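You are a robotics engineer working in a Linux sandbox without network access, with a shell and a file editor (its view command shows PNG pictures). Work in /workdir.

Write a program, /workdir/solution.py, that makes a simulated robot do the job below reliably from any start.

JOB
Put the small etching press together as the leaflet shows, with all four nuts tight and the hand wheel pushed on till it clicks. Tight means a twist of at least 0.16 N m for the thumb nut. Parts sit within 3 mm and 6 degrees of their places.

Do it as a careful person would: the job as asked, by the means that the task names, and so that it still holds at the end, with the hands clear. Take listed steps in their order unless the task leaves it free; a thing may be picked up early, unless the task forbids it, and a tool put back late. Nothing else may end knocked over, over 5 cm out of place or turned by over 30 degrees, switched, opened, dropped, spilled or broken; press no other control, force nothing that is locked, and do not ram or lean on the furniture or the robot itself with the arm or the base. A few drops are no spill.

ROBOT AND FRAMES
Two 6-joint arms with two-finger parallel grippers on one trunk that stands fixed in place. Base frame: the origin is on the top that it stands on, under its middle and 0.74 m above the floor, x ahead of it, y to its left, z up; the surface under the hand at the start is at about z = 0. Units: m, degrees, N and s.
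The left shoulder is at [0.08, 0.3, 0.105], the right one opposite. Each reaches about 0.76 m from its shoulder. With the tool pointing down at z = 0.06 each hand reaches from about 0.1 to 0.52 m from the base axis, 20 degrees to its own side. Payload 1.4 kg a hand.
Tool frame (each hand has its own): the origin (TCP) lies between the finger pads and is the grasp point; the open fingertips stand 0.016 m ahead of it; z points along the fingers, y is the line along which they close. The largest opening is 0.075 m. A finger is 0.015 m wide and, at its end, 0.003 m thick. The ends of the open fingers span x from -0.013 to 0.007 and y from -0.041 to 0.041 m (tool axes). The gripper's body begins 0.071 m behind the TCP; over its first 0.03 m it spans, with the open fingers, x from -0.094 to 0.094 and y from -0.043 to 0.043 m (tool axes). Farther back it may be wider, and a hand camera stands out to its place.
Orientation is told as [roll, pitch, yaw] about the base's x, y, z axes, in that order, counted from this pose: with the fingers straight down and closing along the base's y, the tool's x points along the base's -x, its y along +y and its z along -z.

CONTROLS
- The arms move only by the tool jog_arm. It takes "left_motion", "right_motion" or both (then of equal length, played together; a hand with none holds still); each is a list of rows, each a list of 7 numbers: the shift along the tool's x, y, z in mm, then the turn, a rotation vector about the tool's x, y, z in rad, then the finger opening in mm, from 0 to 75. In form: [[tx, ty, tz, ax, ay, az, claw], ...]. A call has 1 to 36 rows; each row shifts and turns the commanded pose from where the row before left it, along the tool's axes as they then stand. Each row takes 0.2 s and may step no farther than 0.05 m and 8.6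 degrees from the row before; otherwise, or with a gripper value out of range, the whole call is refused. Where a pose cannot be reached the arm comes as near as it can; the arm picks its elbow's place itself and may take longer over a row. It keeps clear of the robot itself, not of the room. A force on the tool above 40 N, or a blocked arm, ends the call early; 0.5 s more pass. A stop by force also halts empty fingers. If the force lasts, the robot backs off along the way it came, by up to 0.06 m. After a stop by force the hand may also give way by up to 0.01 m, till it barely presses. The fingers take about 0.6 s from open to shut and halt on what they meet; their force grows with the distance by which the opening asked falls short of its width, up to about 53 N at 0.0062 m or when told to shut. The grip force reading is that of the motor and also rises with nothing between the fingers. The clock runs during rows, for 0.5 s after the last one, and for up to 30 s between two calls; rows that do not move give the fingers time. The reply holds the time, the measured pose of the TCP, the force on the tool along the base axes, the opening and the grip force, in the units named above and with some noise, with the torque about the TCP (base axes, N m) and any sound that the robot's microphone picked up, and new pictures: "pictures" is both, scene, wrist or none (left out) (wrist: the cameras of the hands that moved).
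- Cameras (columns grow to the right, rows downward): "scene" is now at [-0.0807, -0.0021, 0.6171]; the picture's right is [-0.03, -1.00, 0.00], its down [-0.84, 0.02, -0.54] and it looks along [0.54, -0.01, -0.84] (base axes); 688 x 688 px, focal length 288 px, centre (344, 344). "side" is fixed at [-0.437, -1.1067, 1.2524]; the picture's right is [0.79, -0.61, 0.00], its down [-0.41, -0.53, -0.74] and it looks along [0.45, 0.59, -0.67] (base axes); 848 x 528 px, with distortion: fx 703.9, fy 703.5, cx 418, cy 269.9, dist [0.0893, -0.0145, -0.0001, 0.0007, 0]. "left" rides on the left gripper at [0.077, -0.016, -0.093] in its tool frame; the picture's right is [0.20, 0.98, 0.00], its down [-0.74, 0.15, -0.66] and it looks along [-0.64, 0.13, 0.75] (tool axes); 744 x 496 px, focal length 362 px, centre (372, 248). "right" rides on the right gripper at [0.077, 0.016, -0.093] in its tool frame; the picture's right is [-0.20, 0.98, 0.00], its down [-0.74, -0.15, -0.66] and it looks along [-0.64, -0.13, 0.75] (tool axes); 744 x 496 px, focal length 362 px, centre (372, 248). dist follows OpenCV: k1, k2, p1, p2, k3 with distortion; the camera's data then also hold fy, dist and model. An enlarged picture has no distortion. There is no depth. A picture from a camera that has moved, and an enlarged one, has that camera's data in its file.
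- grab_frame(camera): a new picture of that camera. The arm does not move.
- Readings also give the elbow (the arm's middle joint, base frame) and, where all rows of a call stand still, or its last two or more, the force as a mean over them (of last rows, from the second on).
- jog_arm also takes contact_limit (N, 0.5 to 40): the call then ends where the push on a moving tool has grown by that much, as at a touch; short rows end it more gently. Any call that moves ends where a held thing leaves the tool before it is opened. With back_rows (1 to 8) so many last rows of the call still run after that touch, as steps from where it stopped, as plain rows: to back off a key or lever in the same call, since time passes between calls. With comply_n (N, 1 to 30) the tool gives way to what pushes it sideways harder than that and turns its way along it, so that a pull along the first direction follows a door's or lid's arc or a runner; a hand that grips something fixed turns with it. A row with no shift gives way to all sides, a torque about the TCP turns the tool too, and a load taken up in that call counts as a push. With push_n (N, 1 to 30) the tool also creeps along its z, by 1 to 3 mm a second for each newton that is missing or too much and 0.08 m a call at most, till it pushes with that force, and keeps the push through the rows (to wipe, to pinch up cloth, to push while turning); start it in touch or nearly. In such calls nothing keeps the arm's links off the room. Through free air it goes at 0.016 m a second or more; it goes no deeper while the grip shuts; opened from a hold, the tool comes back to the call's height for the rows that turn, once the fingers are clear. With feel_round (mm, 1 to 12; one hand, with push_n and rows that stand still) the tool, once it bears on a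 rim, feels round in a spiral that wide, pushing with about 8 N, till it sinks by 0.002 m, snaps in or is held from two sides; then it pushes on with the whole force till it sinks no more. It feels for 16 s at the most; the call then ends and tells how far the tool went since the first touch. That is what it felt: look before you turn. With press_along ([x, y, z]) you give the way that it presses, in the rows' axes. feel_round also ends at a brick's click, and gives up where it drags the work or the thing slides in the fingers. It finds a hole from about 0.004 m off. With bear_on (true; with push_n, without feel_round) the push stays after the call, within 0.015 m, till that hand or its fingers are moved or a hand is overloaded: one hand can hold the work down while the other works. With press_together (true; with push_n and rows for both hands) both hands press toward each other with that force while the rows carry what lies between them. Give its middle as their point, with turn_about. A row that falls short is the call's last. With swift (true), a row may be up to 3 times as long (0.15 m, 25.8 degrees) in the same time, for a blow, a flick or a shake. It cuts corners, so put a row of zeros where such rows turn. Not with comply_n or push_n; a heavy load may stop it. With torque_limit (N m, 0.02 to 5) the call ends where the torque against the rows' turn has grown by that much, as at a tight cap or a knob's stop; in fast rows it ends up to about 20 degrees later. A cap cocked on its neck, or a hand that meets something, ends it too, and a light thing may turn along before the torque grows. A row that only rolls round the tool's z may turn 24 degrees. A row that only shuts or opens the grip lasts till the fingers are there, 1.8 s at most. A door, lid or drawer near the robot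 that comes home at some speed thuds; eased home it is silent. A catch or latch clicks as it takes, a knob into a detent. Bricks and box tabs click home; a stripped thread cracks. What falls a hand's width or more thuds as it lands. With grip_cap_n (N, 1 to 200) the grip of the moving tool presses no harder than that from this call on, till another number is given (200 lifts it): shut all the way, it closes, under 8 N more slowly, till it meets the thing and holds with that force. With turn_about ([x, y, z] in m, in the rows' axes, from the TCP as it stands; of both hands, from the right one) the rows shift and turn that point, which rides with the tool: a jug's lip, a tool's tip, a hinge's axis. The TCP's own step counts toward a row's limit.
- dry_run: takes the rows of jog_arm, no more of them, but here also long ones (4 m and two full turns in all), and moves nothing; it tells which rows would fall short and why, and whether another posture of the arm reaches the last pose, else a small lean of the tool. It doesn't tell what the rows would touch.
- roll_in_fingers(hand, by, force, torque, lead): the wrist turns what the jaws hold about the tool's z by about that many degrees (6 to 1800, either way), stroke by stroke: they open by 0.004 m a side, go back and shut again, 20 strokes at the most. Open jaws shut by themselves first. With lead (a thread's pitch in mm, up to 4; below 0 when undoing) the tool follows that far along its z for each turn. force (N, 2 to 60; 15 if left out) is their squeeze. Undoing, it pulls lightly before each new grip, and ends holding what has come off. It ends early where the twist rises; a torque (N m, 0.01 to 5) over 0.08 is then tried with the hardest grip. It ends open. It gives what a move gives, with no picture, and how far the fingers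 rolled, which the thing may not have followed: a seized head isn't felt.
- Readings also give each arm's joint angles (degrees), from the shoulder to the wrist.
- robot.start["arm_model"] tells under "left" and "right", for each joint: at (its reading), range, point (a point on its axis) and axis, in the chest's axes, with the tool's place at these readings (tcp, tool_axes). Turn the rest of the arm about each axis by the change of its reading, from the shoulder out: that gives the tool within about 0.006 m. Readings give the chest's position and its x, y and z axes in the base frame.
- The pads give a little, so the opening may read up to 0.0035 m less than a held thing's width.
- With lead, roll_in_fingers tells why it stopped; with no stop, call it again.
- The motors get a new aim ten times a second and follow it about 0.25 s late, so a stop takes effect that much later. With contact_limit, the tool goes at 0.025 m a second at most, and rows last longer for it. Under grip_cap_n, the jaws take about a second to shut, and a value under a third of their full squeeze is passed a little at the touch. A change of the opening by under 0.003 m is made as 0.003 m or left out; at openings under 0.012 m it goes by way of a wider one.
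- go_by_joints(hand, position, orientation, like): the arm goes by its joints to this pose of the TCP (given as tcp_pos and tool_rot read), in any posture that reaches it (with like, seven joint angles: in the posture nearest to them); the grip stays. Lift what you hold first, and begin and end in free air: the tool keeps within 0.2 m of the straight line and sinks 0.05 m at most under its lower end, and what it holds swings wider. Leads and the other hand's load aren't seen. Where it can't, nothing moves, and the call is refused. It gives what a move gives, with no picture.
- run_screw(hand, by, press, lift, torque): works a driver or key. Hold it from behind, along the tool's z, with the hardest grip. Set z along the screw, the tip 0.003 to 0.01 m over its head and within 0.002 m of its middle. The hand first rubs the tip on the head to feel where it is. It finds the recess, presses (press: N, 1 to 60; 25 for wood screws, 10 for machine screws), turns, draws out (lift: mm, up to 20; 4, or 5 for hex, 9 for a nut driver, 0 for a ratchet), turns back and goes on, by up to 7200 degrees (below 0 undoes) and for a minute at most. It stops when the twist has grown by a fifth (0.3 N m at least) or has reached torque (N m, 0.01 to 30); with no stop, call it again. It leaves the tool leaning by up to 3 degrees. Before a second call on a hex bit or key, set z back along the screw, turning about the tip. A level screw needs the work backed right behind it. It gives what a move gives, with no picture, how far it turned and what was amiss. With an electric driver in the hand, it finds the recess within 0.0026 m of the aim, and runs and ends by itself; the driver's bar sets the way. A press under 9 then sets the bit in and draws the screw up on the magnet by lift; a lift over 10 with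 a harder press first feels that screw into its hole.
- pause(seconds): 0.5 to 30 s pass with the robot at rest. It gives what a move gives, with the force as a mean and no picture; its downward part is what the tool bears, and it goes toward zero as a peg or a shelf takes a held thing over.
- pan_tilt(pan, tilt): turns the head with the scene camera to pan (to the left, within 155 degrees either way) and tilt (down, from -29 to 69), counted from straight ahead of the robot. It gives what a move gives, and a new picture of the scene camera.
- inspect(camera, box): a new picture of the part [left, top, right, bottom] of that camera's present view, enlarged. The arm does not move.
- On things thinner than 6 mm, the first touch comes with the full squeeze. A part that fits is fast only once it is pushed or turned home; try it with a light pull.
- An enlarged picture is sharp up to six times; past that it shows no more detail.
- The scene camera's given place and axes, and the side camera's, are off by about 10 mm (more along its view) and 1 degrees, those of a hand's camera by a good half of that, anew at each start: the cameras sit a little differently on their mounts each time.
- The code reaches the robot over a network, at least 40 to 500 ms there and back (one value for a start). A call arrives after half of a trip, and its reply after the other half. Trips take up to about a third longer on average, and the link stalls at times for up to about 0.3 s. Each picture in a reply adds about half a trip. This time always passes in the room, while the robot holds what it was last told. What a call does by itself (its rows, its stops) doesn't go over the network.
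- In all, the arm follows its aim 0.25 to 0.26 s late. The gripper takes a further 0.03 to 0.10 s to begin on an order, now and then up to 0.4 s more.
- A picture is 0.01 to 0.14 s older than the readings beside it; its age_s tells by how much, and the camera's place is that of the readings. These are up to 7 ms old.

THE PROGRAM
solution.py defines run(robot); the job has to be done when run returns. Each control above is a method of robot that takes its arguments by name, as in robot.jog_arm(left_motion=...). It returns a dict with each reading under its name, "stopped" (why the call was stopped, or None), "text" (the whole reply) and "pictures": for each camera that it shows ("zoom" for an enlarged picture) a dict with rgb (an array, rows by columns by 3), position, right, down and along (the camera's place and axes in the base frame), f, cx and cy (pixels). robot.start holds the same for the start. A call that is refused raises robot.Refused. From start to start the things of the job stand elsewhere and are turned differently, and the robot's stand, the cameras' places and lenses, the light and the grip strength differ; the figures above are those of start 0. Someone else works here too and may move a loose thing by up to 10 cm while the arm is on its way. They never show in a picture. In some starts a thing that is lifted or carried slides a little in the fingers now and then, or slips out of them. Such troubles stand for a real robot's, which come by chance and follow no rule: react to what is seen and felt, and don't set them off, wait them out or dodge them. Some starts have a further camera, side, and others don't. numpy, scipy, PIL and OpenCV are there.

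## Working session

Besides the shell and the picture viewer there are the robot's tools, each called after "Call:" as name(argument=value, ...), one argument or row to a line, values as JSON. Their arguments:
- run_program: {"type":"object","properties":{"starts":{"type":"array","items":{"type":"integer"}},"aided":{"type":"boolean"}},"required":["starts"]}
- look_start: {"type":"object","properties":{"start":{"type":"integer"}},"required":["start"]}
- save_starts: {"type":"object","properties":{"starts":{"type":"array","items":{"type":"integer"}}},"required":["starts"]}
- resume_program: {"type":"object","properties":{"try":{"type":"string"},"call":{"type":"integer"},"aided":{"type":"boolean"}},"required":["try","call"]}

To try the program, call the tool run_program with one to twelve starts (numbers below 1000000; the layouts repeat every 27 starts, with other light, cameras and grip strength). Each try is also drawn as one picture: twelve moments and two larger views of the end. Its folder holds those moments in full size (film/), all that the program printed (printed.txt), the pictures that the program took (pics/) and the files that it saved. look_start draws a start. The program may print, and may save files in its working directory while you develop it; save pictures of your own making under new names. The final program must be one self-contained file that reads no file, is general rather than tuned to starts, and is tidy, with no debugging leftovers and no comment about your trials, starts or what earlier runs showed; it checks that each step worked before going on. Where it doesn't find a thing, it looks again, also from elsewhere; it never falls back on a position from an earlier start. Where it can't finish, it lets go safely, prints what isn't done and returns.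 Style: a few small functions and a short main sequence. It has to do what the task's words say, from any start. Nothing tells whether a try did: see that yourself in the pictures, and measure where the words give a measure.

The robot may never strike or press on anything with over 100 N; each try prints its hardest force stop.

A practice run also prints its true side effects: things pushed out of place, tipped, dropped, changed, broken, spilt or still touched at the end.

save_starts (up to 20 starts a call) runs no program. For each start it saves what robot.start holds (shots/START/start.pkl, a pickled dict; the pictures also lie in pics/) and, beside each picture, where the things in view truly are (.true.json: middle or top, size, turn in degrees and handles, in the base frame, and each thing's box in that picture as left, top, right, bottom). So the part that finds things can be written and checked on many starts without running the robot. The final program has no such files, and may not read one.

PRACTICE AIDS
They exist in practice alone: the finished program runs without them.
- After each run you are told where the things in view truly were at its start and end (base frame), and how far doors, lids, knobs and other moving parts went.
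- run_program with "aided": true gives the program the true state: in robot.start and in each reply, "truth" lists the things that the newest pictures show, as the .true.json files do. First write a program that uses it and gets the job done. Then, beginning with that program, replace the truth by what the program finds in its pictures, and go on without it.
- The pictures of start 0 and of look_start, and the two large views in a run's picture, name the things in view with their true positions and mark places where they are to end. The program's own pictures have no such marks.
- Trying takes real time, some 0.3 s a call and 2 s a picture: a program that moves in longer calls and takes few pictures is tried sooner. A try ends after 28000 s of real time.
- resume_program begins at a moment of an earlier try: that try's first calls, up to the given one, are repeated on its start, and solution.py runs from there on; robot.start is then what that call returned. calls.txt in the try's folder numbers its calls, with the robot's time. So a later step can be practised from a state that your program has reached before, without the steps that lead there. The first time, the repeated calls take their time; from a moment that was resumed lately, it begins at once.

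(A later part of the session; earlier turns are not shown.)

```bash
cd /workdir/dev; cat p_3arm.py p_4find.py
```

```text
# ---------------------------------------------------------------- arms

HIGH = .14  # the tool clears the frame at this height
BODY = MM * np.array(box(np.linspace(-94, 94, 5), np.linspace(-43, 43, 11), (-71,)))  # the gripper's, in the tool
WRIST = MM * drum([(50, y) for y in (-45, 0, 45)], (-83, 0, -166), axis=1, sides=12)
JOINTS = [0, 1, 3, 4, 5, 6]
FRICTION = np.array([.69, 1.32, 1.13, 1.18, 1.33, .9]) * DEG  # how far the command leads a moving joint
PLAY = np.array([.21, .06, .05, .06, .19, .09]) * DEG  # how far its reading leads it
RUN_UP = np.array([.9, .8, 1, -1, 1.7, 1.2]) * DEG  # a shorter move sticks and jumps
STIFFNESS = np.array([75, 80, 80, 10, 10, 6])  # N m per radian
LIKELY_ERRORS = (.01, .01, .01, .04, .04, .05, .008, .008, .004)  # of the joints' zeros and the shoulder's place


def ease(count):
    return .5 - .5 * np.cos(np.linspace(0, np.pi, count + 1)[1:])


class Arm:
    """One arm. Joint angles count as the motors do; poses are the true ones, as far as they are known."""

    def __init__(self, robot, side):
        self.robot, self.side = robot, side
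        model, chest = robot.start['arm_model'][side], np.array(robot.start['chest position'])
        self.home = np.radians(model['at'])[JOINTS]
        self.low, self.high = (np.radians(model['range'])[JOINTS] + (2.5 * DEG, -2.5 * DEG)).T
        self.points, self.axes = np.array(model['point'])[JOINTS] + chest, np.array(model['axis'])[JOINTS]
        self.tool = pose(Rotation.from_matrix(np.transpose(model['tool_axes'])).as_matrix(), model['tcp'] + chest)
        self.errors, self.sightings, self.frame, self.held = np.zeros(9), [], None, np.eye(4)
        self.command, self.bias, self.claw, self.adrift = self.home, np.zeros(6), 75, False
        self.read(robot.start)
        self.command = self.aim = self.q
        self.mount = inv(self.chain(self.q)[0]) @ camera_pose(robot.start['pictures'][side])

    def chain(self, q):
        """The tool's pose by the motors, and its Jacobian."""
        at, axes, points = np.eye(4), [], []
        for turn, axis, point in zip(rot(self.axes * (q - self.home)[:, None]), self.axes, self.points):
            axes.append(at[:3, :3] @ axis)
            points.append(apply(at, point))
            at = at @ pose(turn, point - turn @ point)
        at = at @ self.tool
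        return at, np.vstack([np.cross(axes, at[:3, 3] - points).T, np.transpose(axes)])

    def solve(self, goal, q, low=-np.inf, high=np.inf):
        """Joint angles for a pose; at a joint's end the tool leans rather than miss the place."""
        weight = np.array([1, 1, 1, .03, .03, .03])
        for _ in range(40):
            at, jacobian = self.chain(q)
            miss, jacobian, free = weight * gap(at, goal), jacobian * weight[:, None], np.ones(6, bool)
            for _ in range(2):
                used = jacobian * free
                step = np.linalg.solve(used.T @ used + 1e-7 * np.eye(6), used.T @ miss)
                free &= ~((q >= high) & (step > 0) | (q <= low) & (step < 0))
            q = np.clip(q + step * .3 / max(.3, np.abs(step).max()), low, high)
            if np.abs(step).max() < 1e-5:
                break
        return q

    def place(self, q, errors=None):
        errors = self.errors if errors is None else errors
        return shift(*errors[6:]) @ self.chain(q + errors[:6])[0]

    def joints(self, goal, near=None):
        offset = self.errors[:6]
        near = self.posture(goal) if near is None else near
        return self.solve(shift(*-self.errors[6:]) @ goal, near + offset, self.low + offset, self.high + offset) - offset

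    def distance(self, at):
        return norm(at[:2, 3] - self.points[0, :2])

    def reaches(self, goal):
        return norm(gap(self.place(self.joints(goal)), goal) / (.002, .002, .002, .04, .04, .04)) < 1

    def strain(self, goal):
        """How awkward a pose is: a rolled wrist counts a little, joints at their ends count a lot."""
        q = self.joints(goal)
        ends = np.maximum(6 * DEG - np.minimum(q - self.low, self.high - q), 0).sum()
        return .1 * q[5] ** 2 + 5 * ends + 30 * norm(gap(self.place(q), goal) * (10, 10, 10, 1, 1, 1))

    def posture(self, goal):
        """Rough joint angles for a pose, with the elbow up."""
        out = goal[:3, 3] - .1 * goal[:3, 2] - self.points[0]
        bearing, heading = np.arctan2(out[1], out[0]), np.arctan2(-goal[0, 1], goal[1, 1])
        roll = wrap((heading - bearing) / DEG) * DEG
        return np.array([bearing * np.sign(self.axes[0, 2]), .2, 1.6, 1.2, np.pi / 2, -roll * np.sign(self.axes[0, 2])])

    @property
    def pose(self):
        return self.place(self.q)

    def read(self, reply):
        turn = Rotation.from_euler('xyz', reply[self.side + '_tool_rot'], degrees=True).as_matrix()
        at = pose(turn, reply[self.side + '_tcp_pos']) @ spin('y', 180)
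        q = self.solve(at, np.radians(reply[self.side + '_joint angles'])[JOINTS])
        self.q = q - PLAY * np.clip((self.command - q - self.bias) / (FRICTION - PLAY), -1, 1)
        self.width, self.reply = reply[self.side + '_width'] / MM, reply

    def learn(self, frame):
        """Fit the joints' offsets so that the frame, seen from many postures, stands upright and in one place."""
        in_tool = inv(self.pose) @ frame
        self.sightings = [s for s in self.sightings if np.abs(s[0] - self.q).max() > 4 * DEG][-11:] + [(self.q, in_tool)]

        def misses(errors):
            seen = np.array([gap(upright(frame), self.place(q, errors) @ at) for q, at in self.sightings])
            seen -= seen.mean(0) * (1, 1, 0, 0, 0, 1)
            return np.r_[np.ravel(seen / (MM, MM, MM, .005, .005, .012)), errors / LIKELY_ERRORS]
        self.errors = least_squares(misses, self.errors, loss='soft_l1', x_scale=.01, max_nfev=8).x
        return self.pose @ in_tool

    def rows(self, commands):
        """Rows for jog_arm that pass through these commanded joint angles, and the angles of each row."""
        steps = [self.command]
        for command in commands:
            change = gap(self.chain(steps[-1])[0], self.chain(command)[0])
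            count = int(max(norm(change[:3]) / .04, norm(change[3:]) / .135)) + 1
            steps += list(np.linspace(steps[-1], command, count + 1)[1:])
        return self.moves(steps), steps[1:]

    def moves(self, steps):
        poses = [self.chain(q)[0] for q in steps]
        moves = [untwist(inv(a) @ b) / (MM, MM, MM, 1, 1, 1) for a, b in zip(poses, poses[1:])]
        return [[*move.tolist(), float(self.claw)] for move in moves]

    def clears(self, goals):
        """Whether the arm can go through these poses without meeting the robot itself."""
        angles = [self.joints(goal) for goal in goals]
        rows = self.moves([*np.linspace(self.command, angles[0], 13), *angles[1:]])
        return 'fall short' not in self.robot.dry_run(**{self.side + '_motion': rows})['text']

    def send(self, commands, **options):
        rows, steps = self.rows(commands)
        for k in range(0, len(rows), 36):
            reply = self.robot.jog_arm(**{self.side + '_motion': rows[k:k + 36]}, **options)
            self.command = steps[k:k + 36][-1]
            self.read(reply)
            if reply['stopped'] or 'out of reach' in reply['text']:
                self.lose_track()
                raise Trouble(f"the {self.side} arm was stopped ({reply['stopped'] or 'out of reach'})")

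    def lose_track(self):
        self.command, self.bias, self.adrift = self.q, np.zeros(6), True

    def reset(self):
        """In free air: make sure of the command, which the robot changes by itself at a stop or a release."""
        if np.abs(self.bias).max() > 2.2 * DEG:
            self.lose_track()
        if self.adrift:
            self.go_by_joints(self.command)

    def go_by_joints(self, command):
        at, self.adrift = self.chain(command)[0] @ spin('y', 180), False
        with contextlib.suppress(self.robot.Refused):
            reply = self.robot.go_by_joints(
                hand=self.side, position=at[:3, 3].tolist(), like=self.reply[self.side + '_joint angles'],
                orientation=Rotation.from_matrix(at[:3, :3]).as_euler('xyz', degrees=True).tolist())
            self.command = command
            self.read(reply)

    def rise(self):
        """Go straight up, or by the joints where that fails, as when a stop has left one of them past its end."""
        goal = shift(z=max(HIGH - self.pose[2, 3], 0)) @ self.pose
        try:
            self.line(goal, free=False)
        except Trouble:
            self.go_by_joints(self.joints(goal, self.q))

    def follow(self, path, free=True, **options):
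        """Move through these joint angles, each joint led by its friction and its load."""
        start, commands = self.q, []
        lead, way, anchor = np.clip(self.command - start - self.bias, -.6 * FRICTION, .6 * FRICTION), np.zeros(6), start
        idle = np.abs(np.array(path) - start).max(0) < .2 * DEG
        for q in path:
            moves = (np.abs(q - anchor) > .03 * DEG) & ~idle
            way, anchor = np.where(moves, np.sign(q - anchor), way), np.where(moves, q, anchor)
            lead = np.where(moves, way * FRICTION, lead)
            commands.append(np.clip(anchor + self.bias + lead, self.low - 2 * DEG, self.high + 2 * DEG))
        self.send(commands, **options)
        went = free & (np.abs(np.array(path) - path[-1]).max(0) > .7 * DEG)
        self.bias = self.bias + went * np.clip(.6 * (self.command - self.q - lead - self.bias), -.7 * DEG, .7 * DEG)
        self.aim = np.where(idle, self.aim, self.command - lead - self.bias)

    def line(self, goal, step=.01, free=True):
        start, path = self.pose, [self.q]
        change = gap(start, goal)
        for share in ease(int(max(norm(change[:3]) / step, norm(change[3:]) / step / 7)) + 3):
            path.append(self.joints(between(start, goal, share), path[-1]))
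        self.follow(path[1:], free)

    def miss(self, goal):
        """Where the held thing is, seen from its goal."""
        return untwist(inv(goal) @ self.pose @ self.held)

    def run_up(self, q, run):
        """Come to these angles from one side, so that the friction is the same each time."""
        count = int(np.abs(q - run - self.q).max() / .03) + 3
        self.follow([self.q + (q - run - self.q) * share for share in ease(count)] + list(np.linspace(q - run, q, 7)[1:]))

    def approach(self, goal):
        q = self.joints(goal @ inv(self.held), self.q)
        run = np.linalg.solve(self.chain(q)[1], np.r_[goal[:3, 2] * -.006, 0, 0, 0])
        self.run_up(q, np.where(np.abs(run) > .5 * DEG, np.sign(run) * np.maximum(np.abs(run), np.abs(RUN_UP)), RUN_UP))
        if norm(gap(self.pose, self.place(q))[:3]) > .014 or 'leant on' in self.reply['text']:
            raise Trouble(f'the {self.side} hand is held up')

    def nudge(self, goal):
        """Make good the held thing's sideways miss with the wrist alone."""
        at, jacobian = self.chain(self.q + self.errors[:6])
        speeds = jacobian[:3] + np.cross(jacobian[3:].T, at[:3, :3] @ self.held[:3, 3]).T
        slopes = np.vstack([goal[:3, :2].T @ speeds, goal[:3, 2] @ jacobian[3:]])
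        change = np.r_[0, 0, 0, np.linalg.solve(slopes[:, 3:], -self.miss(goal)[[0, 1, 5]])]
        moves = np.abs(change) > np.array([1, 1, 1, .08, .08, .4]) * DEG
        self.run_up(np.where(moves, self.aim + .6 * change, self.q), RUN_UP * moves)

    def steer(self, look, within, tries=14):
        """Bring the held thing to the goal that look() finds in each new picture, that closely across its z."""
        for _ in range(tries):
            goal = look()
            miss = self.miss(goal)
            note('STEER', fmt(miss))
            if max(norm(miss[:2]), abs(miss[2]), norm(miss[3:5]) * .07) > max(2.5 * MM, within):
                self.approach(goal)
            elif norm(miss[[0, 1, 5]] * (1, 1, .025)) > within:
                self.nudge(goal)
            else:
                return goal
        return look()

    def dip(self, depth):
        """Go down by the shoulder alone, which is straight down at the height of the studs."""
        change = np.eye(6)[1] * -depth / self.chain(self.q)[1][2, 1]
        self.follow(np.linspace(self.q, self.q + change, 7)[1:], False)

    def slide(self, goal, height, step=.002, free=False):
        """Take the held thing straight to a height over its goal."""
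        self.line(goal @ shift(z=height) @ inv(self.held), step, free)

    def lower(self, goal):
        """Take the held thing down to its goal and a little past it; tells whether it came to bear on something."""
        while True:
            height = self.miss(goal)[2]
            step = np.clip(height + .004, .004, .01)
            self.slide(goal, height - step)
            left = self.miss(goal)[2]
            note('LOWER', fmt(self.miss(goal)))
            if height - left < .3 * step or left < -.002:
                return height - left < .3 * step

    def swing(self, goal, height):
        """Go to a pose by the joints, lifting the hand where it would sag below a height on the way."""
        def lifted(share):
            q = self.q + change * share
            at = self.place(q)
            sag = height - min(at[2, 3] + .008, apply(at, BODY)[:, 2].min() + .02)
            return self.joints(shift(z=min(sag, .3 * share, .3 - .3 * share)) @ at, q) if sag > 0 else q
        change = self.joints(goal) - self.q
        count = int(np.abs(change / (.07, .07, .07, .1, .1, .12)).max()) + 4
        self.follow([lifted(share) for share in ease(count)])

    def travel(self, goal, height):
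        """Go up to a height, over, and down to the goal."""
        def raised(at):
            return shift(z=max(0, height - at[2, 3])) @ at
        if self.pose[2, 3] < height - .01:
            self.line(raised(self.pose), .02)
        self.reset()
        self.swing(raised(goal), height)
        if goal[2, 3] < height - MM:
            self.line(goal, .02)

    def drag(self, goals):
        """Take a load along: the command leads by more and more, until the joints keep up."""
        last = self.q
        for goal in goals + goals[-1:] * 8:
            if norm(gap(self.pose, goals[-1]) / (.007, .007, 1, 1, 1, .04)) < 1:
                return
            lead, last = self.command - last + .7 * (last - self.q), self.joints(goal, self.q)
            self.send([np.clip(last + np.clip(lead, -.25, .25), self.low, self.high)])

    def park(self, outward=85):
        bearing = outward if self.side == 'left' else -outward
        self.travel(flat(*self.points[0, :2], 0, bearing) @ pinch(.26, 0, .135, 0), HIGH)

    def relax(self):
        """Take the push out of the command."""
        self.bias = np.zeros(6)
        for _ in range(2):
            self.send(np.linspace(self.command, self.q, 3)[1:])

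    def grip(self, opening, force=200):
        self.claw, self.adrift = opening, self.adrift or self.claw == 0
        with contextlib.suppress(Trouble):
            self.send([self.command], grip_cap_n=force)

    def view(self, blockers=()):
        picture = self.robot.grab_frame(camera=self.side)['pictures'][self.side]
        return View(picture, self.pose @ self.mount, [(finger_shape(round(self.width)), self.pose), *blockers])

    def find_fingers(self):
        """Measure where the camera sits on the hand."""
        view = self.view()
        view.blockers = []
        seen, score = match(view, finger_shape(round(self.width, 1)), self.pose, freedom(self.pose, view.pose, 5, .5), 800)
        if score > .8:
            self.mount = inv(seen) @ view.pose
        return score > .8


# ---------------------------------------------------------------- finding things

# Against the table's: log of red to green, of blue to green and of brightness; then how far each strays.
COLOURS = {
    'table': (0, 0, -.15, .08, .06, .25), 'shade': (.2, -.1, -1.8, .2, .16, .5), 'brown': (.3, -.09, -.85, .13, .09, .4),
    'blue': (-.49, .41, -1.25, .22, .15, .6), 'grey': (-.06, .12, -1.1, .1, .08, .7),
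    'green': (-.24, 0, -1, .1, .1, .45), 'white': (-.07, .13, .3, .08, .07, .2),
    'brass': (.15, -.6, -.5, .15, .25, .8), 'red': (.78, .06, -.55, .3, .12, .6),
}
LOOKS = {  # the sets of colours that it may show, the height at which it lies, and the height of its middle
    'frame': (['blue', 'blue green white'], 0, .02), 'tray': (['brown shade green white brass red'], 0, .01),
    'bed plate': (['green'], .013, .016), 'felt': (['white'], .013, .015), 'hand wheel': (['red'], .003, .025),
    'bearing bar': (['brass'], .016, .022), 'lower roller': (['grey', 'grey white table'], .019, .019),
    'thumb nut': (['grey', 'grey shade'], .003, .011),
}
ROUND = {'thumb nut': .8, 'hand wheel': .7}  # a poorer fit than this may mean that it does not stand upright
TABLE = np.dstack(np.meshgrid(np.arange(.62, 0, -MM), np.arange(.64, -.68, -MM), 0, indexing='ij'))


def ways_to_lie(name, at):
    """How else a part may lie there: upright, propped on something, tipped over, on its side or upside down."""
    if name in ROUND:
        tilts = [(0, 0), (180, 0), *itertools.product((26, 46, 90), range(0, 360, 45))]
        turns = [spin('z', turn) @ spin('x', tilt) @ spin('z', -turn) for tilt, turn in tilts]
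    else:
        tilts = itertools.product((0, -15, 15), range(0, 360, 90)) if name == 'bearing bar' else [(0, 0), (0, -9), (0, 9)]
        turns = [spin('ZYX', (yaw_of(at), *tilt)) for tilt in tilts]
    return [SHAPES[name].laid(turn, SHAPES[name].foot(at)) for turn in turns]


class Overhead(View):
    """Pictures taken from one place, redrawn as one that looks straight down, and sorted by colour."""

    def __init__(self, views):
        eye, rgb = views[0].pose[:3, 3], np.zeros(TABLE.shape, np.uint8)
        for view in views:
            cv2.remap(view.rgb, np.float32(view.pixels(TABLE)), None, cv2.INTER_LINEAR, rgb, cv2.BORDER_TRANSPARENT)
        cy, cx, _ = (TABLE[0, 0] - eye) / MM + .5
        super().__init__(dict(rgb=rgb, f=eye[2] / MM, cx=cx, cy=cy), flat(*eye, -90) @ spin('x', 180))
        red, green, blue = np.log(self.smooth[::2, ::2] + 3).transpose(2, 0, 1)
        tint, self.open = np.dstack([red - green, blue - green, (red + green + blue) / 3]), rgb[::2, ::2].max(2)
        shown = tint[self.open > 0]
        tint -= np.median(shown[shown[:, 2] > np.quantile(shown[:, 2], .6)], 0)
        costs = [(((tint - c[:3]) / c[3:]) ** 2 / 2 + np.log(c[3:])).sum(2) for c in COLOURS.values()]
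        self.colours = np.array(list(COLOURS))[np.argmin(costs, 0)]

    def cells(self, points):
        return tuple(np.clip(np.int32(self.pixels(points) / 2 + .5)[..., ::-1], 0, np.subtract(self.open.shape, 1)).T)

    def cover(self, points):
        """Look for nothing more where these points appear."""
        cv2.fillConvexPoly(self.open, cv2.convexHull(np.int32(self.pixels(points) / 2 + .5)), 0)

    def sunk(self, seen, height):
        """A pose set upright and moved along the line of sight to a height."""
        eye = self.pose[:3, 3]
        return flat(*eye + (seen[:3, 3] - eye) * (eye[2] - height) / (eye[2] - seen[2, 3]), yaw_of(seen))

    def blobs(self, name, count):
        """Poses at which a thing's footprint covers its colour and its surroundings do not, and how well."""
        (colours, height, middle), corners, merits = LOOKS[name], SHAPES[name].corners, []
        size, eye = int(norm(corners[:, :2], axis=1).max() / .002) + 6, self.pose[:3, 3]
        patches = [np.float32(np.isin(self.colours, some.split())) for some in colours]
        for yaw in range(0, 180, 10):
            inside = np.zeros((2 * size + 1,) * 2, np.float32)
            outline = size - apply(spin('z', yaw), corners)[:, 1::-1] / .002
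            cv2.fillConvexPoly(inside, cv2.convexHull(np.int32(outline.round())), 1)
            ring = cv2.dilate(inside, np.ones((9, 9))) - inside
            kernel = inside / inside.sum() - ring / ring.sum()
            merits.append(np.max([cv2.filter2D(patch, -1, kernel) for patch in patches], 0))
        places = eye + (TABLE[::2, ::2] - eye) * (eye[2] - middle) / (self.f * MM)
        merit = np.max(merits, 0) * (self.open > 0) * (np.abs(places[..., :2] - (.3, 0)) < (.24, .62)).all(2)
        for _ in range(count):
            cell = np.unravel_index(merit.argmax(), merit.shape)
            if merit[cell] > .15:
                yield flat(*places[cell][:2], height, 10 * np.argmax([m[cell] for m in merits])), merit[cell]
            merit[norm(places - places[cell], axis=2) < size * .0015] = 0

    def fit(self, shape, guess, spread=1, lean=0):
        ways = np.vstack([freedom(guess, guess, (4 * spread, 4 * spread, 0), (lean, lean, 4 * spread)),
                          freedom(guess, shift(*self.pose[:3, 3]), (0, 0, 10), 0)])
        return match(self, shape, guess, ways, 200 * spread ** 2)

    def trays(self):
        fits = [best(self.fit(SHAPES['tray'], guess @ spin('z', turn), 2) for turn in (0, 30, -30))
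                for guess, _ in self.blobs('tray', 3)]
        return [self.sunk(seen, 0) for seen, score in fits if score > .5]

    def clutter(self, tray):
        """The points in a tray at which something other than its floor shows."""
        points = apply(tray, MM * np.array(box(range(-110, 111, 4), range(-110, 111, 4), (10,))))
        return points[~np.isin(self.colours[self.cells(points)], ('brown', 'shade'))]

    def find(self, name, count):
        """The likeliest poses of a kind of part, by colour and edges together."""
        shape, nut, fits, found = SHAPES[name], name == 'thumb nut', [], []
        for guess, merit in self.blobs(name, count and count + 4):
            seen, score = self.fit(shape, guess)
            if score < ROUND.get(name, .6) and merit > .3 * (name not in ROUND):
                seen, score = best([(seen, score + .05)] + [self.fit(shape, at, 1, 6) for at in ways_to_lie(name, guess)])
            fits.append((seen, merit + score))
        for seen, merit in sorted(fits, key=lambda fit: -fit[1]):
            free = self.open[self.cells(apply(seen, shape.corners.mean(0)))]
            if free and merit > (1.4 if nut else 1.2) and len(found) < count:
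                self.cover(apply(seen, shape.corners))
                found.append(self.sunk(shape.laid(upright(seen), shape.foot(seen)), LOOKS[name][1]))
        return found

    def parts(self, names):
        """The poses of these parts by their names. The top roller is told by its brass collar."""
        kinds = [name.replace('top', 'lower') for name in names]
        found = {name: self.find(name, kinds.count(name)) for name in LOOKS if name not in ('frame', 'tray')}
        collar = MM * np.array(box(range(-8, 9, 2), range(48, 58, 2), (5,)))
        rollers, found['lower roller'], found['top roller'] = found['lower roller'], [], []
        for at in rollers:
            ends = (at, at @ spin('z', 180))
            at, brass = best((end, (self.colours[self.cells(apply(end, collar))] == 'brass').sum()) for end in ends)
            found['top roller' if brass > 3 else 'lower roller'].append(at)
        return {name: places if len(places) <= names.count(name) else [] for name, places in found.items()}


def label_side(view, frame):
    """How much more of the yellow WHEEL SIDE label lies on the blue base toward the frame's +y than toward its -y."""
    points = MM * np.array(box(range(-20, 21, 2), (50.5, -50.5), (6.8,)))
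    points = points[~SHAPES['frame'].hides(apply(inv(frame), view.pose[:3, 3]), points)]
    cells = np.int32(view.pixels(apply(frame, points)).round())
    shown = ((cells >= 0) & (cells < view.size)).all(1)
    red, _, blue = view.smooth[cells[shown, 1], cells[shown, 0]].T
    return np.sign(red - blue) @ np.sign(points[shown, 1])


def head_view(robot, arms):
    """The table in three enlarged pictures of the head's camera, without the shoulders."""
    scene, tiles = View(robot.pan_tilt(pan=0, tilt=57)['pictures']['scene']), []
    for y in (.38, -.02, -.42):
        half = .4 * scene.f
        middle = np.clip(scene.pixels(np.array([.27, y, 0])), half, scene.size - half)
        tiles.append(robot.inspect(camera='scene', box=np.int32([*middle - half, *middle + half]).tolist()))
    table = Overhead([View(tile['pictures']['zoom']) for tile in tiles])
    for arm in arms:
        for piece in (drum([(45, 0), (45, 150)]), box((-35, 35), (-100, 100), (0,))):
            table.cover(MM * np.array(piece) + arm.points[0] * (1, 1, 0))
    return table
```

```bash
cd /workdir/dev; cat p_5job.py p_7nut.py p_8wheel.py p_9main.py
```

```text
# ---------------------------------------------------------------- what is known of the table

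class Job:
    """The frame with what is mounted on it, and the loose things."""

    def __init__(self, robot, parts):
        self.robot, self.todo = robot, list(parts)
        self.left, self.right = self.arms = Arm(robot, 'left'), Arm(robot, 'right')
        self.frame, self.built, self.trays, self.clutter, self.loose = None, SHAPES['frame'], [], [], {}
        self.drift = np.eye(4)  # from where the head sees things to where they are noted
        self.noted = None  # the frame's pose among the noted things
        self.busy, self.brought, self.tried = None, None, []

    def other(self, arm):
        return self.right if arm is self.left else self.left

    def use(self, arm):
        """Get the other arm out of the way."""
        if self.busy not in (None, arm):
            self.busy.park()
        self.busy = arm
        return arm

    def frame_for(self, arm):
        return self.frame if arm.frame is None else arm.frame

    def offset(self, arm):
        """From where things are noted to where this arm finds them."""
        return shift(*gap(self.noted, self.frame_for(arm))[:2])

    def see_frame(self, arm, view, spread=1.):
        """The frame's pose in a picture of this arm, which also teaches the arm its errors."""
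        guess = self.frame_for(arm)
        ways = np.vstack([freedom(guess, guess, (8, 8, 0), (0, 0, 3)), freedom(guess, view.pose, 3, 1.5)]) * spread
        seen, score = match(view, self.built, guess, ways, int(400 * spread ** 2) + 100)
        if score < .5:
            if spread > 3:
                raise Trouble('the frame is not where it was')
            self.frame_moved(guess)
            return self.see_frame(arm, view, 3.5)
        arm.frame = arm.learn(seen)
        view.move(arm.pose @ arm.mount)
        self.frame = upright(arm.frame)
        return arm.frame

    def frame_moved(self, to):
        self.frame = upright(to)
        for arm in self.arms:
            arm.frame, arm.sightings = None, []

    def posts(self, for_frame=False):
        """What stands about, as rows of x, y, radius and height. The frame keeps off the trays, a hand off their rims."""
        tray = np.array(box(np.linspace(-.124, .124, 32), np.linspace(-.124, .124, 32), (0,)))
        tray = tray[for_frame | (np.abs(tray).max(1) > .12)]
        posts = [(*place[:2], .003, .02) for at in self.trays for place in apply(at, tray)]
        posts += [(.03, 0, .05, 1)] + [post for y in (1, -1) for post in ((.08, y * .3, .08, 1), (.06, y * .23, .04, .004))]
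        for name, places in self.loose.items():
            posts += [(*at[:2, 3], .012 if name == 'thumb nut' else .028, at[2, 3] + .032) for at in places]
        for x, y, _ in [] if for_frame else box(np.linspace(-.08, .08, 9), (-.035, 0, .035), (0,)):
            posts.append((*apply(self.noted, (x, y, 0))[:2], .022, .11 if abs(x) < .03 else .055))
        return np.array(posts)


def room(posts, points):
    """How near these points come to the posts that stand as high as they."""
    apart = norm(points[:, None, :2] - posts[:, :2], axis=2) - posts[:, 2]
    return apart[points[:, 2:] < posts[:, 3]].min(initial=1)


def find_frame(job, table):
    known = [] if job.frame is None else [inv(job.drift) @ job.frame]
    guesses = known + [guess @ spin('z', turn) for guess, _ in table.blobs('frame', 2) for turn in (0, -25, 25)]
    seen, score = best(table.fit(job.built, guess, 2) for guess in guesses)
    if score < .5:
        raise Trouble('the frame is not to be seen')
    table.cover(apply(seen, job.built.corners))
    table.move(shift(z=-seen[2, 3]) @ table.pose)  # the frame's size tells how high the camera is
    ends = (upright(seen), upright(seen) @ spin('z', 180))
    seen = max(ends, key=lambda at: label_side(table, at) + 10 * guesses[0][:3, 0] @ at[:3, 0] * len(known))
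    if known and norm(gap(known[0], seen) / (.045, .045, 1, 1, 1, .15)) < 1:
        job.drift = shift(*gap(seen, job.frame)[:3])
    else:
        job.frame_moved(job.drift @ seen)
    job.noted = job.frame


def survey(job, outward=85):
    """Park the arms and find the frame, the trays and the parts that are still loose."""
    for arm in job.arms:
        arm.park(outward)
    table, job.busy = head_view(job.robot, job.arms), None
    find_frame(job, table)
    trays = [job.drift @ at for at in table.trays()]
    job.trays = trays + [old for old in job.trays if all(norm(gap(old, at)[:2]) > .2 for at in trays)]
    job.clutter = [point for at in job.trays for point in apply(job.drift, table.clutter(inv(job.drift) @ at))]
    found = table.parts([part.name for part in job.todo])
    job.loose = {name: [job.drift @ at for at in places] for name, places in found.items()}
    note('SURVEY', fmt(untwist(job.frame)), fmt(untwist(job.drift)), len(job.trays), {k: [(a[:2, 3] * 1e3).round().tolist() for a in v] for k, v in job.loose.items() if v})


def seek(job, name):
    """A loose part's pose. Looks for it with the arms here and there, then through the hands' cameras."""
    for outward in (85, 110, 20):
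        if not job.loose[name]:
            survey(job, outward)
    for arm, outward in itertools.product(job.arms, (60, 30, 0, -30, -60)):
        if not job.loose[name]:
            job.use(arm).park(outward)
            table = Overhead([arm.view()])
            table.cover(apply(job.frame_for(arm), job.built.corners))
            job.loose[name] = [inv(job.offset(arm)) @ at for at in table.parts([part.name for part in job.todo])[name]]
    if not job.loose[name]:
        raise Trouble(f'no {name} is to be seen')
    return job.loose[name].pop(0)


# ---------------------------------------------------------------- the frame

def frame_station(job):
    """The free spot nearest to the one where both arms reach down onto the frame, wheel side to the left."""
    rim, posts = np.array(box(np.linspace(-.1, .1, 9), (-.055, 0, .055), (0,))), job.posts(True)
    grid = box(np.arange(.21, .245, .01), np.arange(-.15, .15, .005), (0,))
    spots = [shift(x + max(y / 2, -y - .065, 0), y) for x, y, _ in grid]
    return max(spots, key=lambda at: 20 * min(room(posts, apply(at, rim)), .015) - norm(at[:2, 3] - (.21, -.03)))


def frame_route(job, station):
    """Poses of the frame on its way: to a spot with room, round, and on to the station."""
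    spots, posts = np.array(box(np.arange(.2, .3, .01), np.arange(-.2, .21, .005), (0,))), job.posts(True)
    spot = max(spots, key=lambda at: 5 * min(room(posts, at[None]), .13) - norm(at - station[:3, 3]))[:2]
    yaw, route = yaw_of(job.frame), [job.frame]
    for stop in ([flat(*spot, 0, yaw), shift(*spot)] if abs(yaw) > 20 else []) + [station]:
        start = route[-1]
        change = gap(start, stop)
        count = int(max(norm(change[:3]) / .015, norm(change[3:]) / .13)) + 1
        route += [between(start, stop, (k + 1) / count) for k in range(count)]
    return route


def best_hold(job, route):
    """The arm and the grip on an end wall that take the frame farthest along its route."""
    def progress(hold):
        arm, grip = hold
        tools = [at @ grip for at in route]
        away = [arm.distance(tool) for tool in tools]
        good = [arm.reaches(tool) and .15 < tool[0, 3] < .43 and far > .19 and abs(arm.joints(tool)[5]) < 1.85
                for tool, far in zip(tools, away)]
        count = (good + [False]).index(False)
        return count, -max(away[:count + 1])
    holds = [(arm, pinch(x, 0, .017, heading)) for arm in job.arms for x in (.0796, -.0796) for heading in (90, -90)]
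    hold = max(holds, key=progress)
    return *hold, route[:progress(hold)[0]]


def drag_frame(job, route):
    """Take the frame along its route as far as one hold goes, and see where it has got to."""
    arm, grip, route = best_hold(job, route)
    if len(route) < 2:
        raise Trouble('no arm reaches the frame')
    job.use(arm).grip(45)
    arm.travel(shift(z=.105) @ job.frame @ grip, HIGH)
    view = arm.view()
    frame = job.see_frame(arm, view, 3)
    note('LABEL', label_side(view, frame))
    if label_side(view, frame) < -8:
        return job.frame_moved(frame @ spin('z', 180))
    arm.line(shift(z=.04) @ frame @ grip)
    frame = job.see_frame(arm, arm.view())
    arm.line(frame @ grip)
    arm.grip(0)
    held = inv(frame) @ arm.pose
    if 7 < arm.width < 13:
        with contextlib.suppress(Trouble):
            arm.drag([shift(z=MM) @ at @ held for at in route[1:]])
    arm.relax()
    arm.grip(40)
    job.frame_moved(arm.pose @ inv(held))
    arm.line(shift(z=.105) @ job.frame @ grip, .02)
    job.see_frame(arm, arm.view(), 2)


def calibrate(job, arm):
    """Look at the frame from two postures."""
    job.use(arm).grip(75)
    for heading, lean in ((-80 if arm.side == 'left' else 80, 15), (0, 8)):
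        arm.travel(job.frame @ spin('z', heading) @ pinch(.025, 0, .13, 0, lean), HIGH)
        job.see_frame(arm, arm.view(), 2)
        note('CAL', np.degrees(arm.errors[:6]).round(1), arm.errors[6:] * 1e3)


def place_frame(job):
    """Bring the frame to where both arms reach down onto it, and let them measure it there."""
    station = frame_station(job)
    for within in np.linspace(.018, .035, 7):
        miss = gap(job.frame, station)
        note('FRAME', fmt(miss), tr(robot_log, 'press frame'))
        if norm(miss[:2]) < within and abs(miss[5]) < 7 * DEG:
            calibrate(job, job.right)
            calibrate(job, job.left)
            return survey(job)
        drag_frame(job, frame_route(job, station))
    raise Trouble('the frame could not be brought within reach')


# ---------------------------------------------------------------- the thumb nuts

SNUG = .38  # N m as read, of which about .1 is the wrist's friction


def stroke_poses(arm, part, height):
    """Tool poses round a nut at this height over its seat: clockwise as far as the wrist rolls, and bearing down."""
    stud = upright(arm.frame, arm.frame[2, 3]) @ part.seat
    out = stud[:2, 3] - arm.points[0, :2]
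    middle = np.arctan2(out[1], out[0]) / DEG - yaw_of(stud)
    helix = np.linspace((108, max(height, 0)), (-108, max(height - .004, 0)), 30)
    return [stud @ pinch(0, 0, .0065 + z, middle + turn) for turn, z in helix]


def twist_on(arm):
    """Turn on in small steps; tells whether the twist stays at a tight nut's."""
    twists = [0]
    while len(twists) < (16 if max(twists) > .2 else 7) and abs(arm.q[5]) < 113 * DEG and min(twists[-2:]) < SNUG:
        arm.send([arm.solve(arm.chain(arm.command)[0] @ spin('z', 2), arm.command)])
        twists.append(arm.reply[arm.side + '_moment'][2])
    note('TWIST', twists, round(arm.width, 1), round(arm.q[5] / DEG, 1))
    arm.relax()
    return min(twists[-2:]) >= SNUG


def stroke(arm, part, height):
    """Take a new grip on a nut and turn it; tells whether it came tight."""
    poses = stroke_poses(arm, part, height)
    back = [arm.joints(pose(at[:3, :3], poses[0][:3, 3])) for at in poses]
    arm.follow(back[np.argmin([abs(q[5] - arm.q[5]) for q in back])::-1])
    arm.approach(poses[0])
    arm.grip(0)
    try:
        with contextlib.suppress(Trouble):
            arm.follow([arm.joints(at) for at in poses[1:]], False, torque_limit=.18 if height < .0025 else .35)
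        return holds(arm, part) and bool(arm.reply['stopped']) and twist_on(arm)
    finally:
        arm.grip(36)


def tighten(job, arm, part):
    """Turn a nut down its stud, stroke by stroke, till it bears on the bar and is tight."""
    arm.relax()
    arm.grip(36)
    arm.held, tight = np.eye(4), False
    for _ in range(22):
        arm.reset()
        at, score = see_seat(job, arm, part)
        miss = gap(part.seat, at)
        note('NUT', fmt(miss), round(score, 2), tight)
        if score < .5 or norm(miss[:2]) > 3 * MM:
            raise Trouble('the thumb nut is not on its stud')
        if tight and miss[2] < 2 * MM:
            return
        tight = stroke(arm, part, miss[2])
    raise Trouble('a thumb nut does not get tight')


# ---------------------------------------------------------------- the hand wheel

def back_up(job):
    """Set the right hand's fingertips against the far cheek."""
    def look():
        return job.see_frame(arm, arm.view()) @ shift(y=-.008) @ touch
    arm, touch = job.right, pinch(0, -.0505, .056, 90, 55)
    arm.grip(36)
    arm.held = np.eye(4)
    arm.travel(job.frame_for(arm) @ shift(y=-.03) @ touch, HIGH)
    arm.steer(look, 3 * MM, 3)
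    arm.line(arm.frame @ shift(y=.002) @ touch, .003, False)


def press_together(job, rest, forces):
    """Both hands push along the shaft with these forces, each joint led as far as its softness asks."""
    rows = {}
    for arm, q, sign in zip(job.arms, rest, (-1, 1)):
        give = arm.chain(q + arm.errors[:6])[1][:3].T @ job.frame[:3, 1] * sign / STIFFNESS
        rows[arm.side + '_motion'], steps = arm.rows([q + give * force for force in forces])
        arm.command = steps[-1]
    reply = job.robot.jog_arm(**rows)
    for arm in job.arms:
        arm.read(reply)
    return reply


def push_home(job):
    """Push the wheel harder and harder against the other hand, till it clicks."""
    back_up(job)
    rest = [arm.q for arm in job.arms]
    for force in range(3, 46, 3):
        reply = press_together(job, rest, np.linspace(force - 3, force, 5)[1:])
        clicked = any(sound in reply.get('heard', '') for sound in ('snap', 'click'))
        stopped = reply['stopped'] or 'out of reach' in reply['text']
        note('PUSH', force, reply['left_ft_force'], reply['right_ft_force'], reply.get('heard'))
        if clicked or stopped:
            break
    if stopped:
        for arm in job.arms:
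            arm.lose_track()
    else:
        press_together(job, rest, np.linspace(force, 0, force // 2 + 2)[1:])
    if clicked:
        job.left.relax()
        job.left.grip(WHEEL.width + 12)
    job.right.line(shift(*job.frame[:3, 1] * -.03) @ job.right.pose, free=False)
    job.right.park()
    if not clicked:
        raise Trouble('the hand wheel does not click')


# ---------------------------------------------------------------- the job

def share_out(job):
    """Where the frame had to stand off to one side, the arm on that side lays in every part but the wheel."""
    def give(part):
        turn_round = part is TOP_ROLLER and side != part.side
        return part._replace(side=side, grips=part.grips[::-1] if turn_round else part.grips)
    if not -.075 < job.frame[1, 3] < .03:
        side = 'left' if job.frame[1, 3] > 0 else 'right'
        job.todo = [part if part is WHEEL else give(part) for part in job.todo]


def left_in_frame(job, arm, part):
    """The pose of a part that was brought to the frame and is not seen anywhere else."""
    if job.brought is part and len(job.loose[part.name]) < sum(other.name == part.name for other in job.todo):
        arm.held = inv(part.grip)
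        hover(job, arm, part)
        at, score = see_seat(job, arm, part, 3)
        note('LEFT IN', fmt(gap(part.seat, at)), round(score, 2))
        return at if score > .65 else None


def at_hand(job, arm, at):
    """Whether a place is nearer to this arm than to the other, or else within easy reach and clear of the pole."""
    return arm.distance(at) < max(job.other(arm).distance(at), .43 * (at[0, 3] > .15))


def fetcher(job, arm, part, at):
    """The arm that takes a part from where it lies. After two failures there, the other has a turn if it reaches."""
    first, second = (arm, job.other(arm)) if at_hand(job, arm, at) else (job.other(arm), arm)
    failures = sum(norm(gap(at, tool)[:2]) < .07 for tool in job.tried)
    return second if failures % 4 > 1 and grips(job, second, part, at)[0][2] > -2 else first


def fetch(job, arm, part):
    """Take a part up, unless it turns out to sit in its place already; the other arm brings what is too far."""
    other = job.other(arm)
    if not holds(other, part):
        at = left_in_frame(job, arm, part)
        if at is None:
            if job.busy and not all(at_hand(job, arm, at) for at in job.loose[part.name][:1]):
                survey(job)
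            at = seek(job, part.name)
        elif seated(part, at, part.slack if part.name == 'thumb nut' else .003):
            return False
        else:
            at = inv(job.offset(arm)) @ arm.frame @ at
            part = part._replace(grips=[OFF_BED]) if part.name == 'felt' else part
        if fetcher(job, arm, part, at) is other:
            take(job, other, part._replace(grips=[*part.grips[1:], part.grip]) if part is WHEEL else part, at)
    for _ in range(3):
        if holds(other, part) and resting(other, part)[2, 2] < .5:
            take(job, other, part.properly, put_down(job, other, part, [(other, part.properly)]))
    if holds(other, part):
        at = put_down(job, other, part, [(arm, part.properly)])
    take(job, arm, part, at)
    return True


def regrip(job, arm, part, doubtful):
    """Set a part down and take it anew until it sits right in the fingers, which also turns a tipped one up."""
    for _ in range(5):
        if well_held(arm, part) and not doubtful:
            return
        take(job, arm, part.properly, put_down(job, arm, part, [(arm, part.properly)]))
        doubtful = False
    raise Trouble(f'the {part.name} does not come straight into the fingers')


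def mount(job):
    """Bring the next part to its seat, make it fast, and see that it sits right."""
    part = job.todo[0]
    arm = getattr(job, part.side)
    still_held = holds(arm, part)
    if still_held or fetch(job, arm, part):
        regrip(job, arm, part, still_held)
        lay_in(job, arm, part)
        if part is WHEEL:
            push_home(job)
    if part.name == 'thumb nut':
        tighten(job, arm, part)
    let_go(arm, part, along(job.frame @ part.seat, min(part.clear, .06)))
    if part.name == 'felt':
        centre_bed(job, arm, ENDS[:1])
    at, score = see_seat(job, arm, part)
    note('SEAT', part.name, fmt(gap(part.seat, at)), round(score, 2), tr(robot_log, part.name), tr(robot_log, 'press frame'))
    if score < .5 or not seated(part, at):
        raise Trouble(f'the {part.name} does not sit right')
    job.built = job.built.plus(part.shape, at)
    job.todo, job.tried = job.todo[1:], []


def withdraw(job):
    """After trouble: take the hands back and up, with the part if it is still held."""
    for arm in job.arms:
        arm.adrift = True
        with contextlib.suppress(Trouble):
            arm.relax()
            if job.todo and holds(arm, job.todo[0]):
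                arm.line(along(arm.pose @ arm.held, .025) @ arm.pose, free=False)
            elif arm.claw == 0:
                arm.grip(min(arm.width + 12, 75))
        arm.rise()


def persist(step, job):
    """Do a step; after trouble, look at everything anew and try again."""
    for attempt in range(12):
        try:
            if attempt:
                withdraw(job)
                survey(job)
            return step(job)
        except (Trouble, job.robot.Refused) as trouble:
            print(f'{trouble}; looking again')
            note('TROUBLE', trouble)
            last = trouble
    raise Trouble(last)


def wake(job):
    """Let each hand's camera measure its own place, then look at the table."""
    for arm in job.arms:
        for outward in (15, 0, 35):
            arm.park(outward)
            if arm.find_fingers():
                break
    survey(job)


def clear_hands(job):
    """Set down what is still held, and park both arms."""
    withdraw(job)
    for arm in job.arms:
        if job.todo and holds(arm, job.todo[0]):
            put_down(job, arm, job.todo[0])
        arm.park()


def run(robot):
    job = Job(robot, [LOWER_ROLLER, BED, FELT, TOP_ROLLER, *BARS, *NUTS, WHEEL])
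    try:
        persist(wake, job)
        persist(place_frame, job)
        share_out(job)
        while job.todo:
            persist(mount, job)
        persist(centre_bed, job)
        print('The press is put together.')
    except Trouble as trouble:
        print(f"Stopped: {trouble}. Not done: {', '.join(part.name for part in job.todo) or 'the last check'}.")
    with contextlib.suppress(Trouble):
        persist(clear_hands, job)
```

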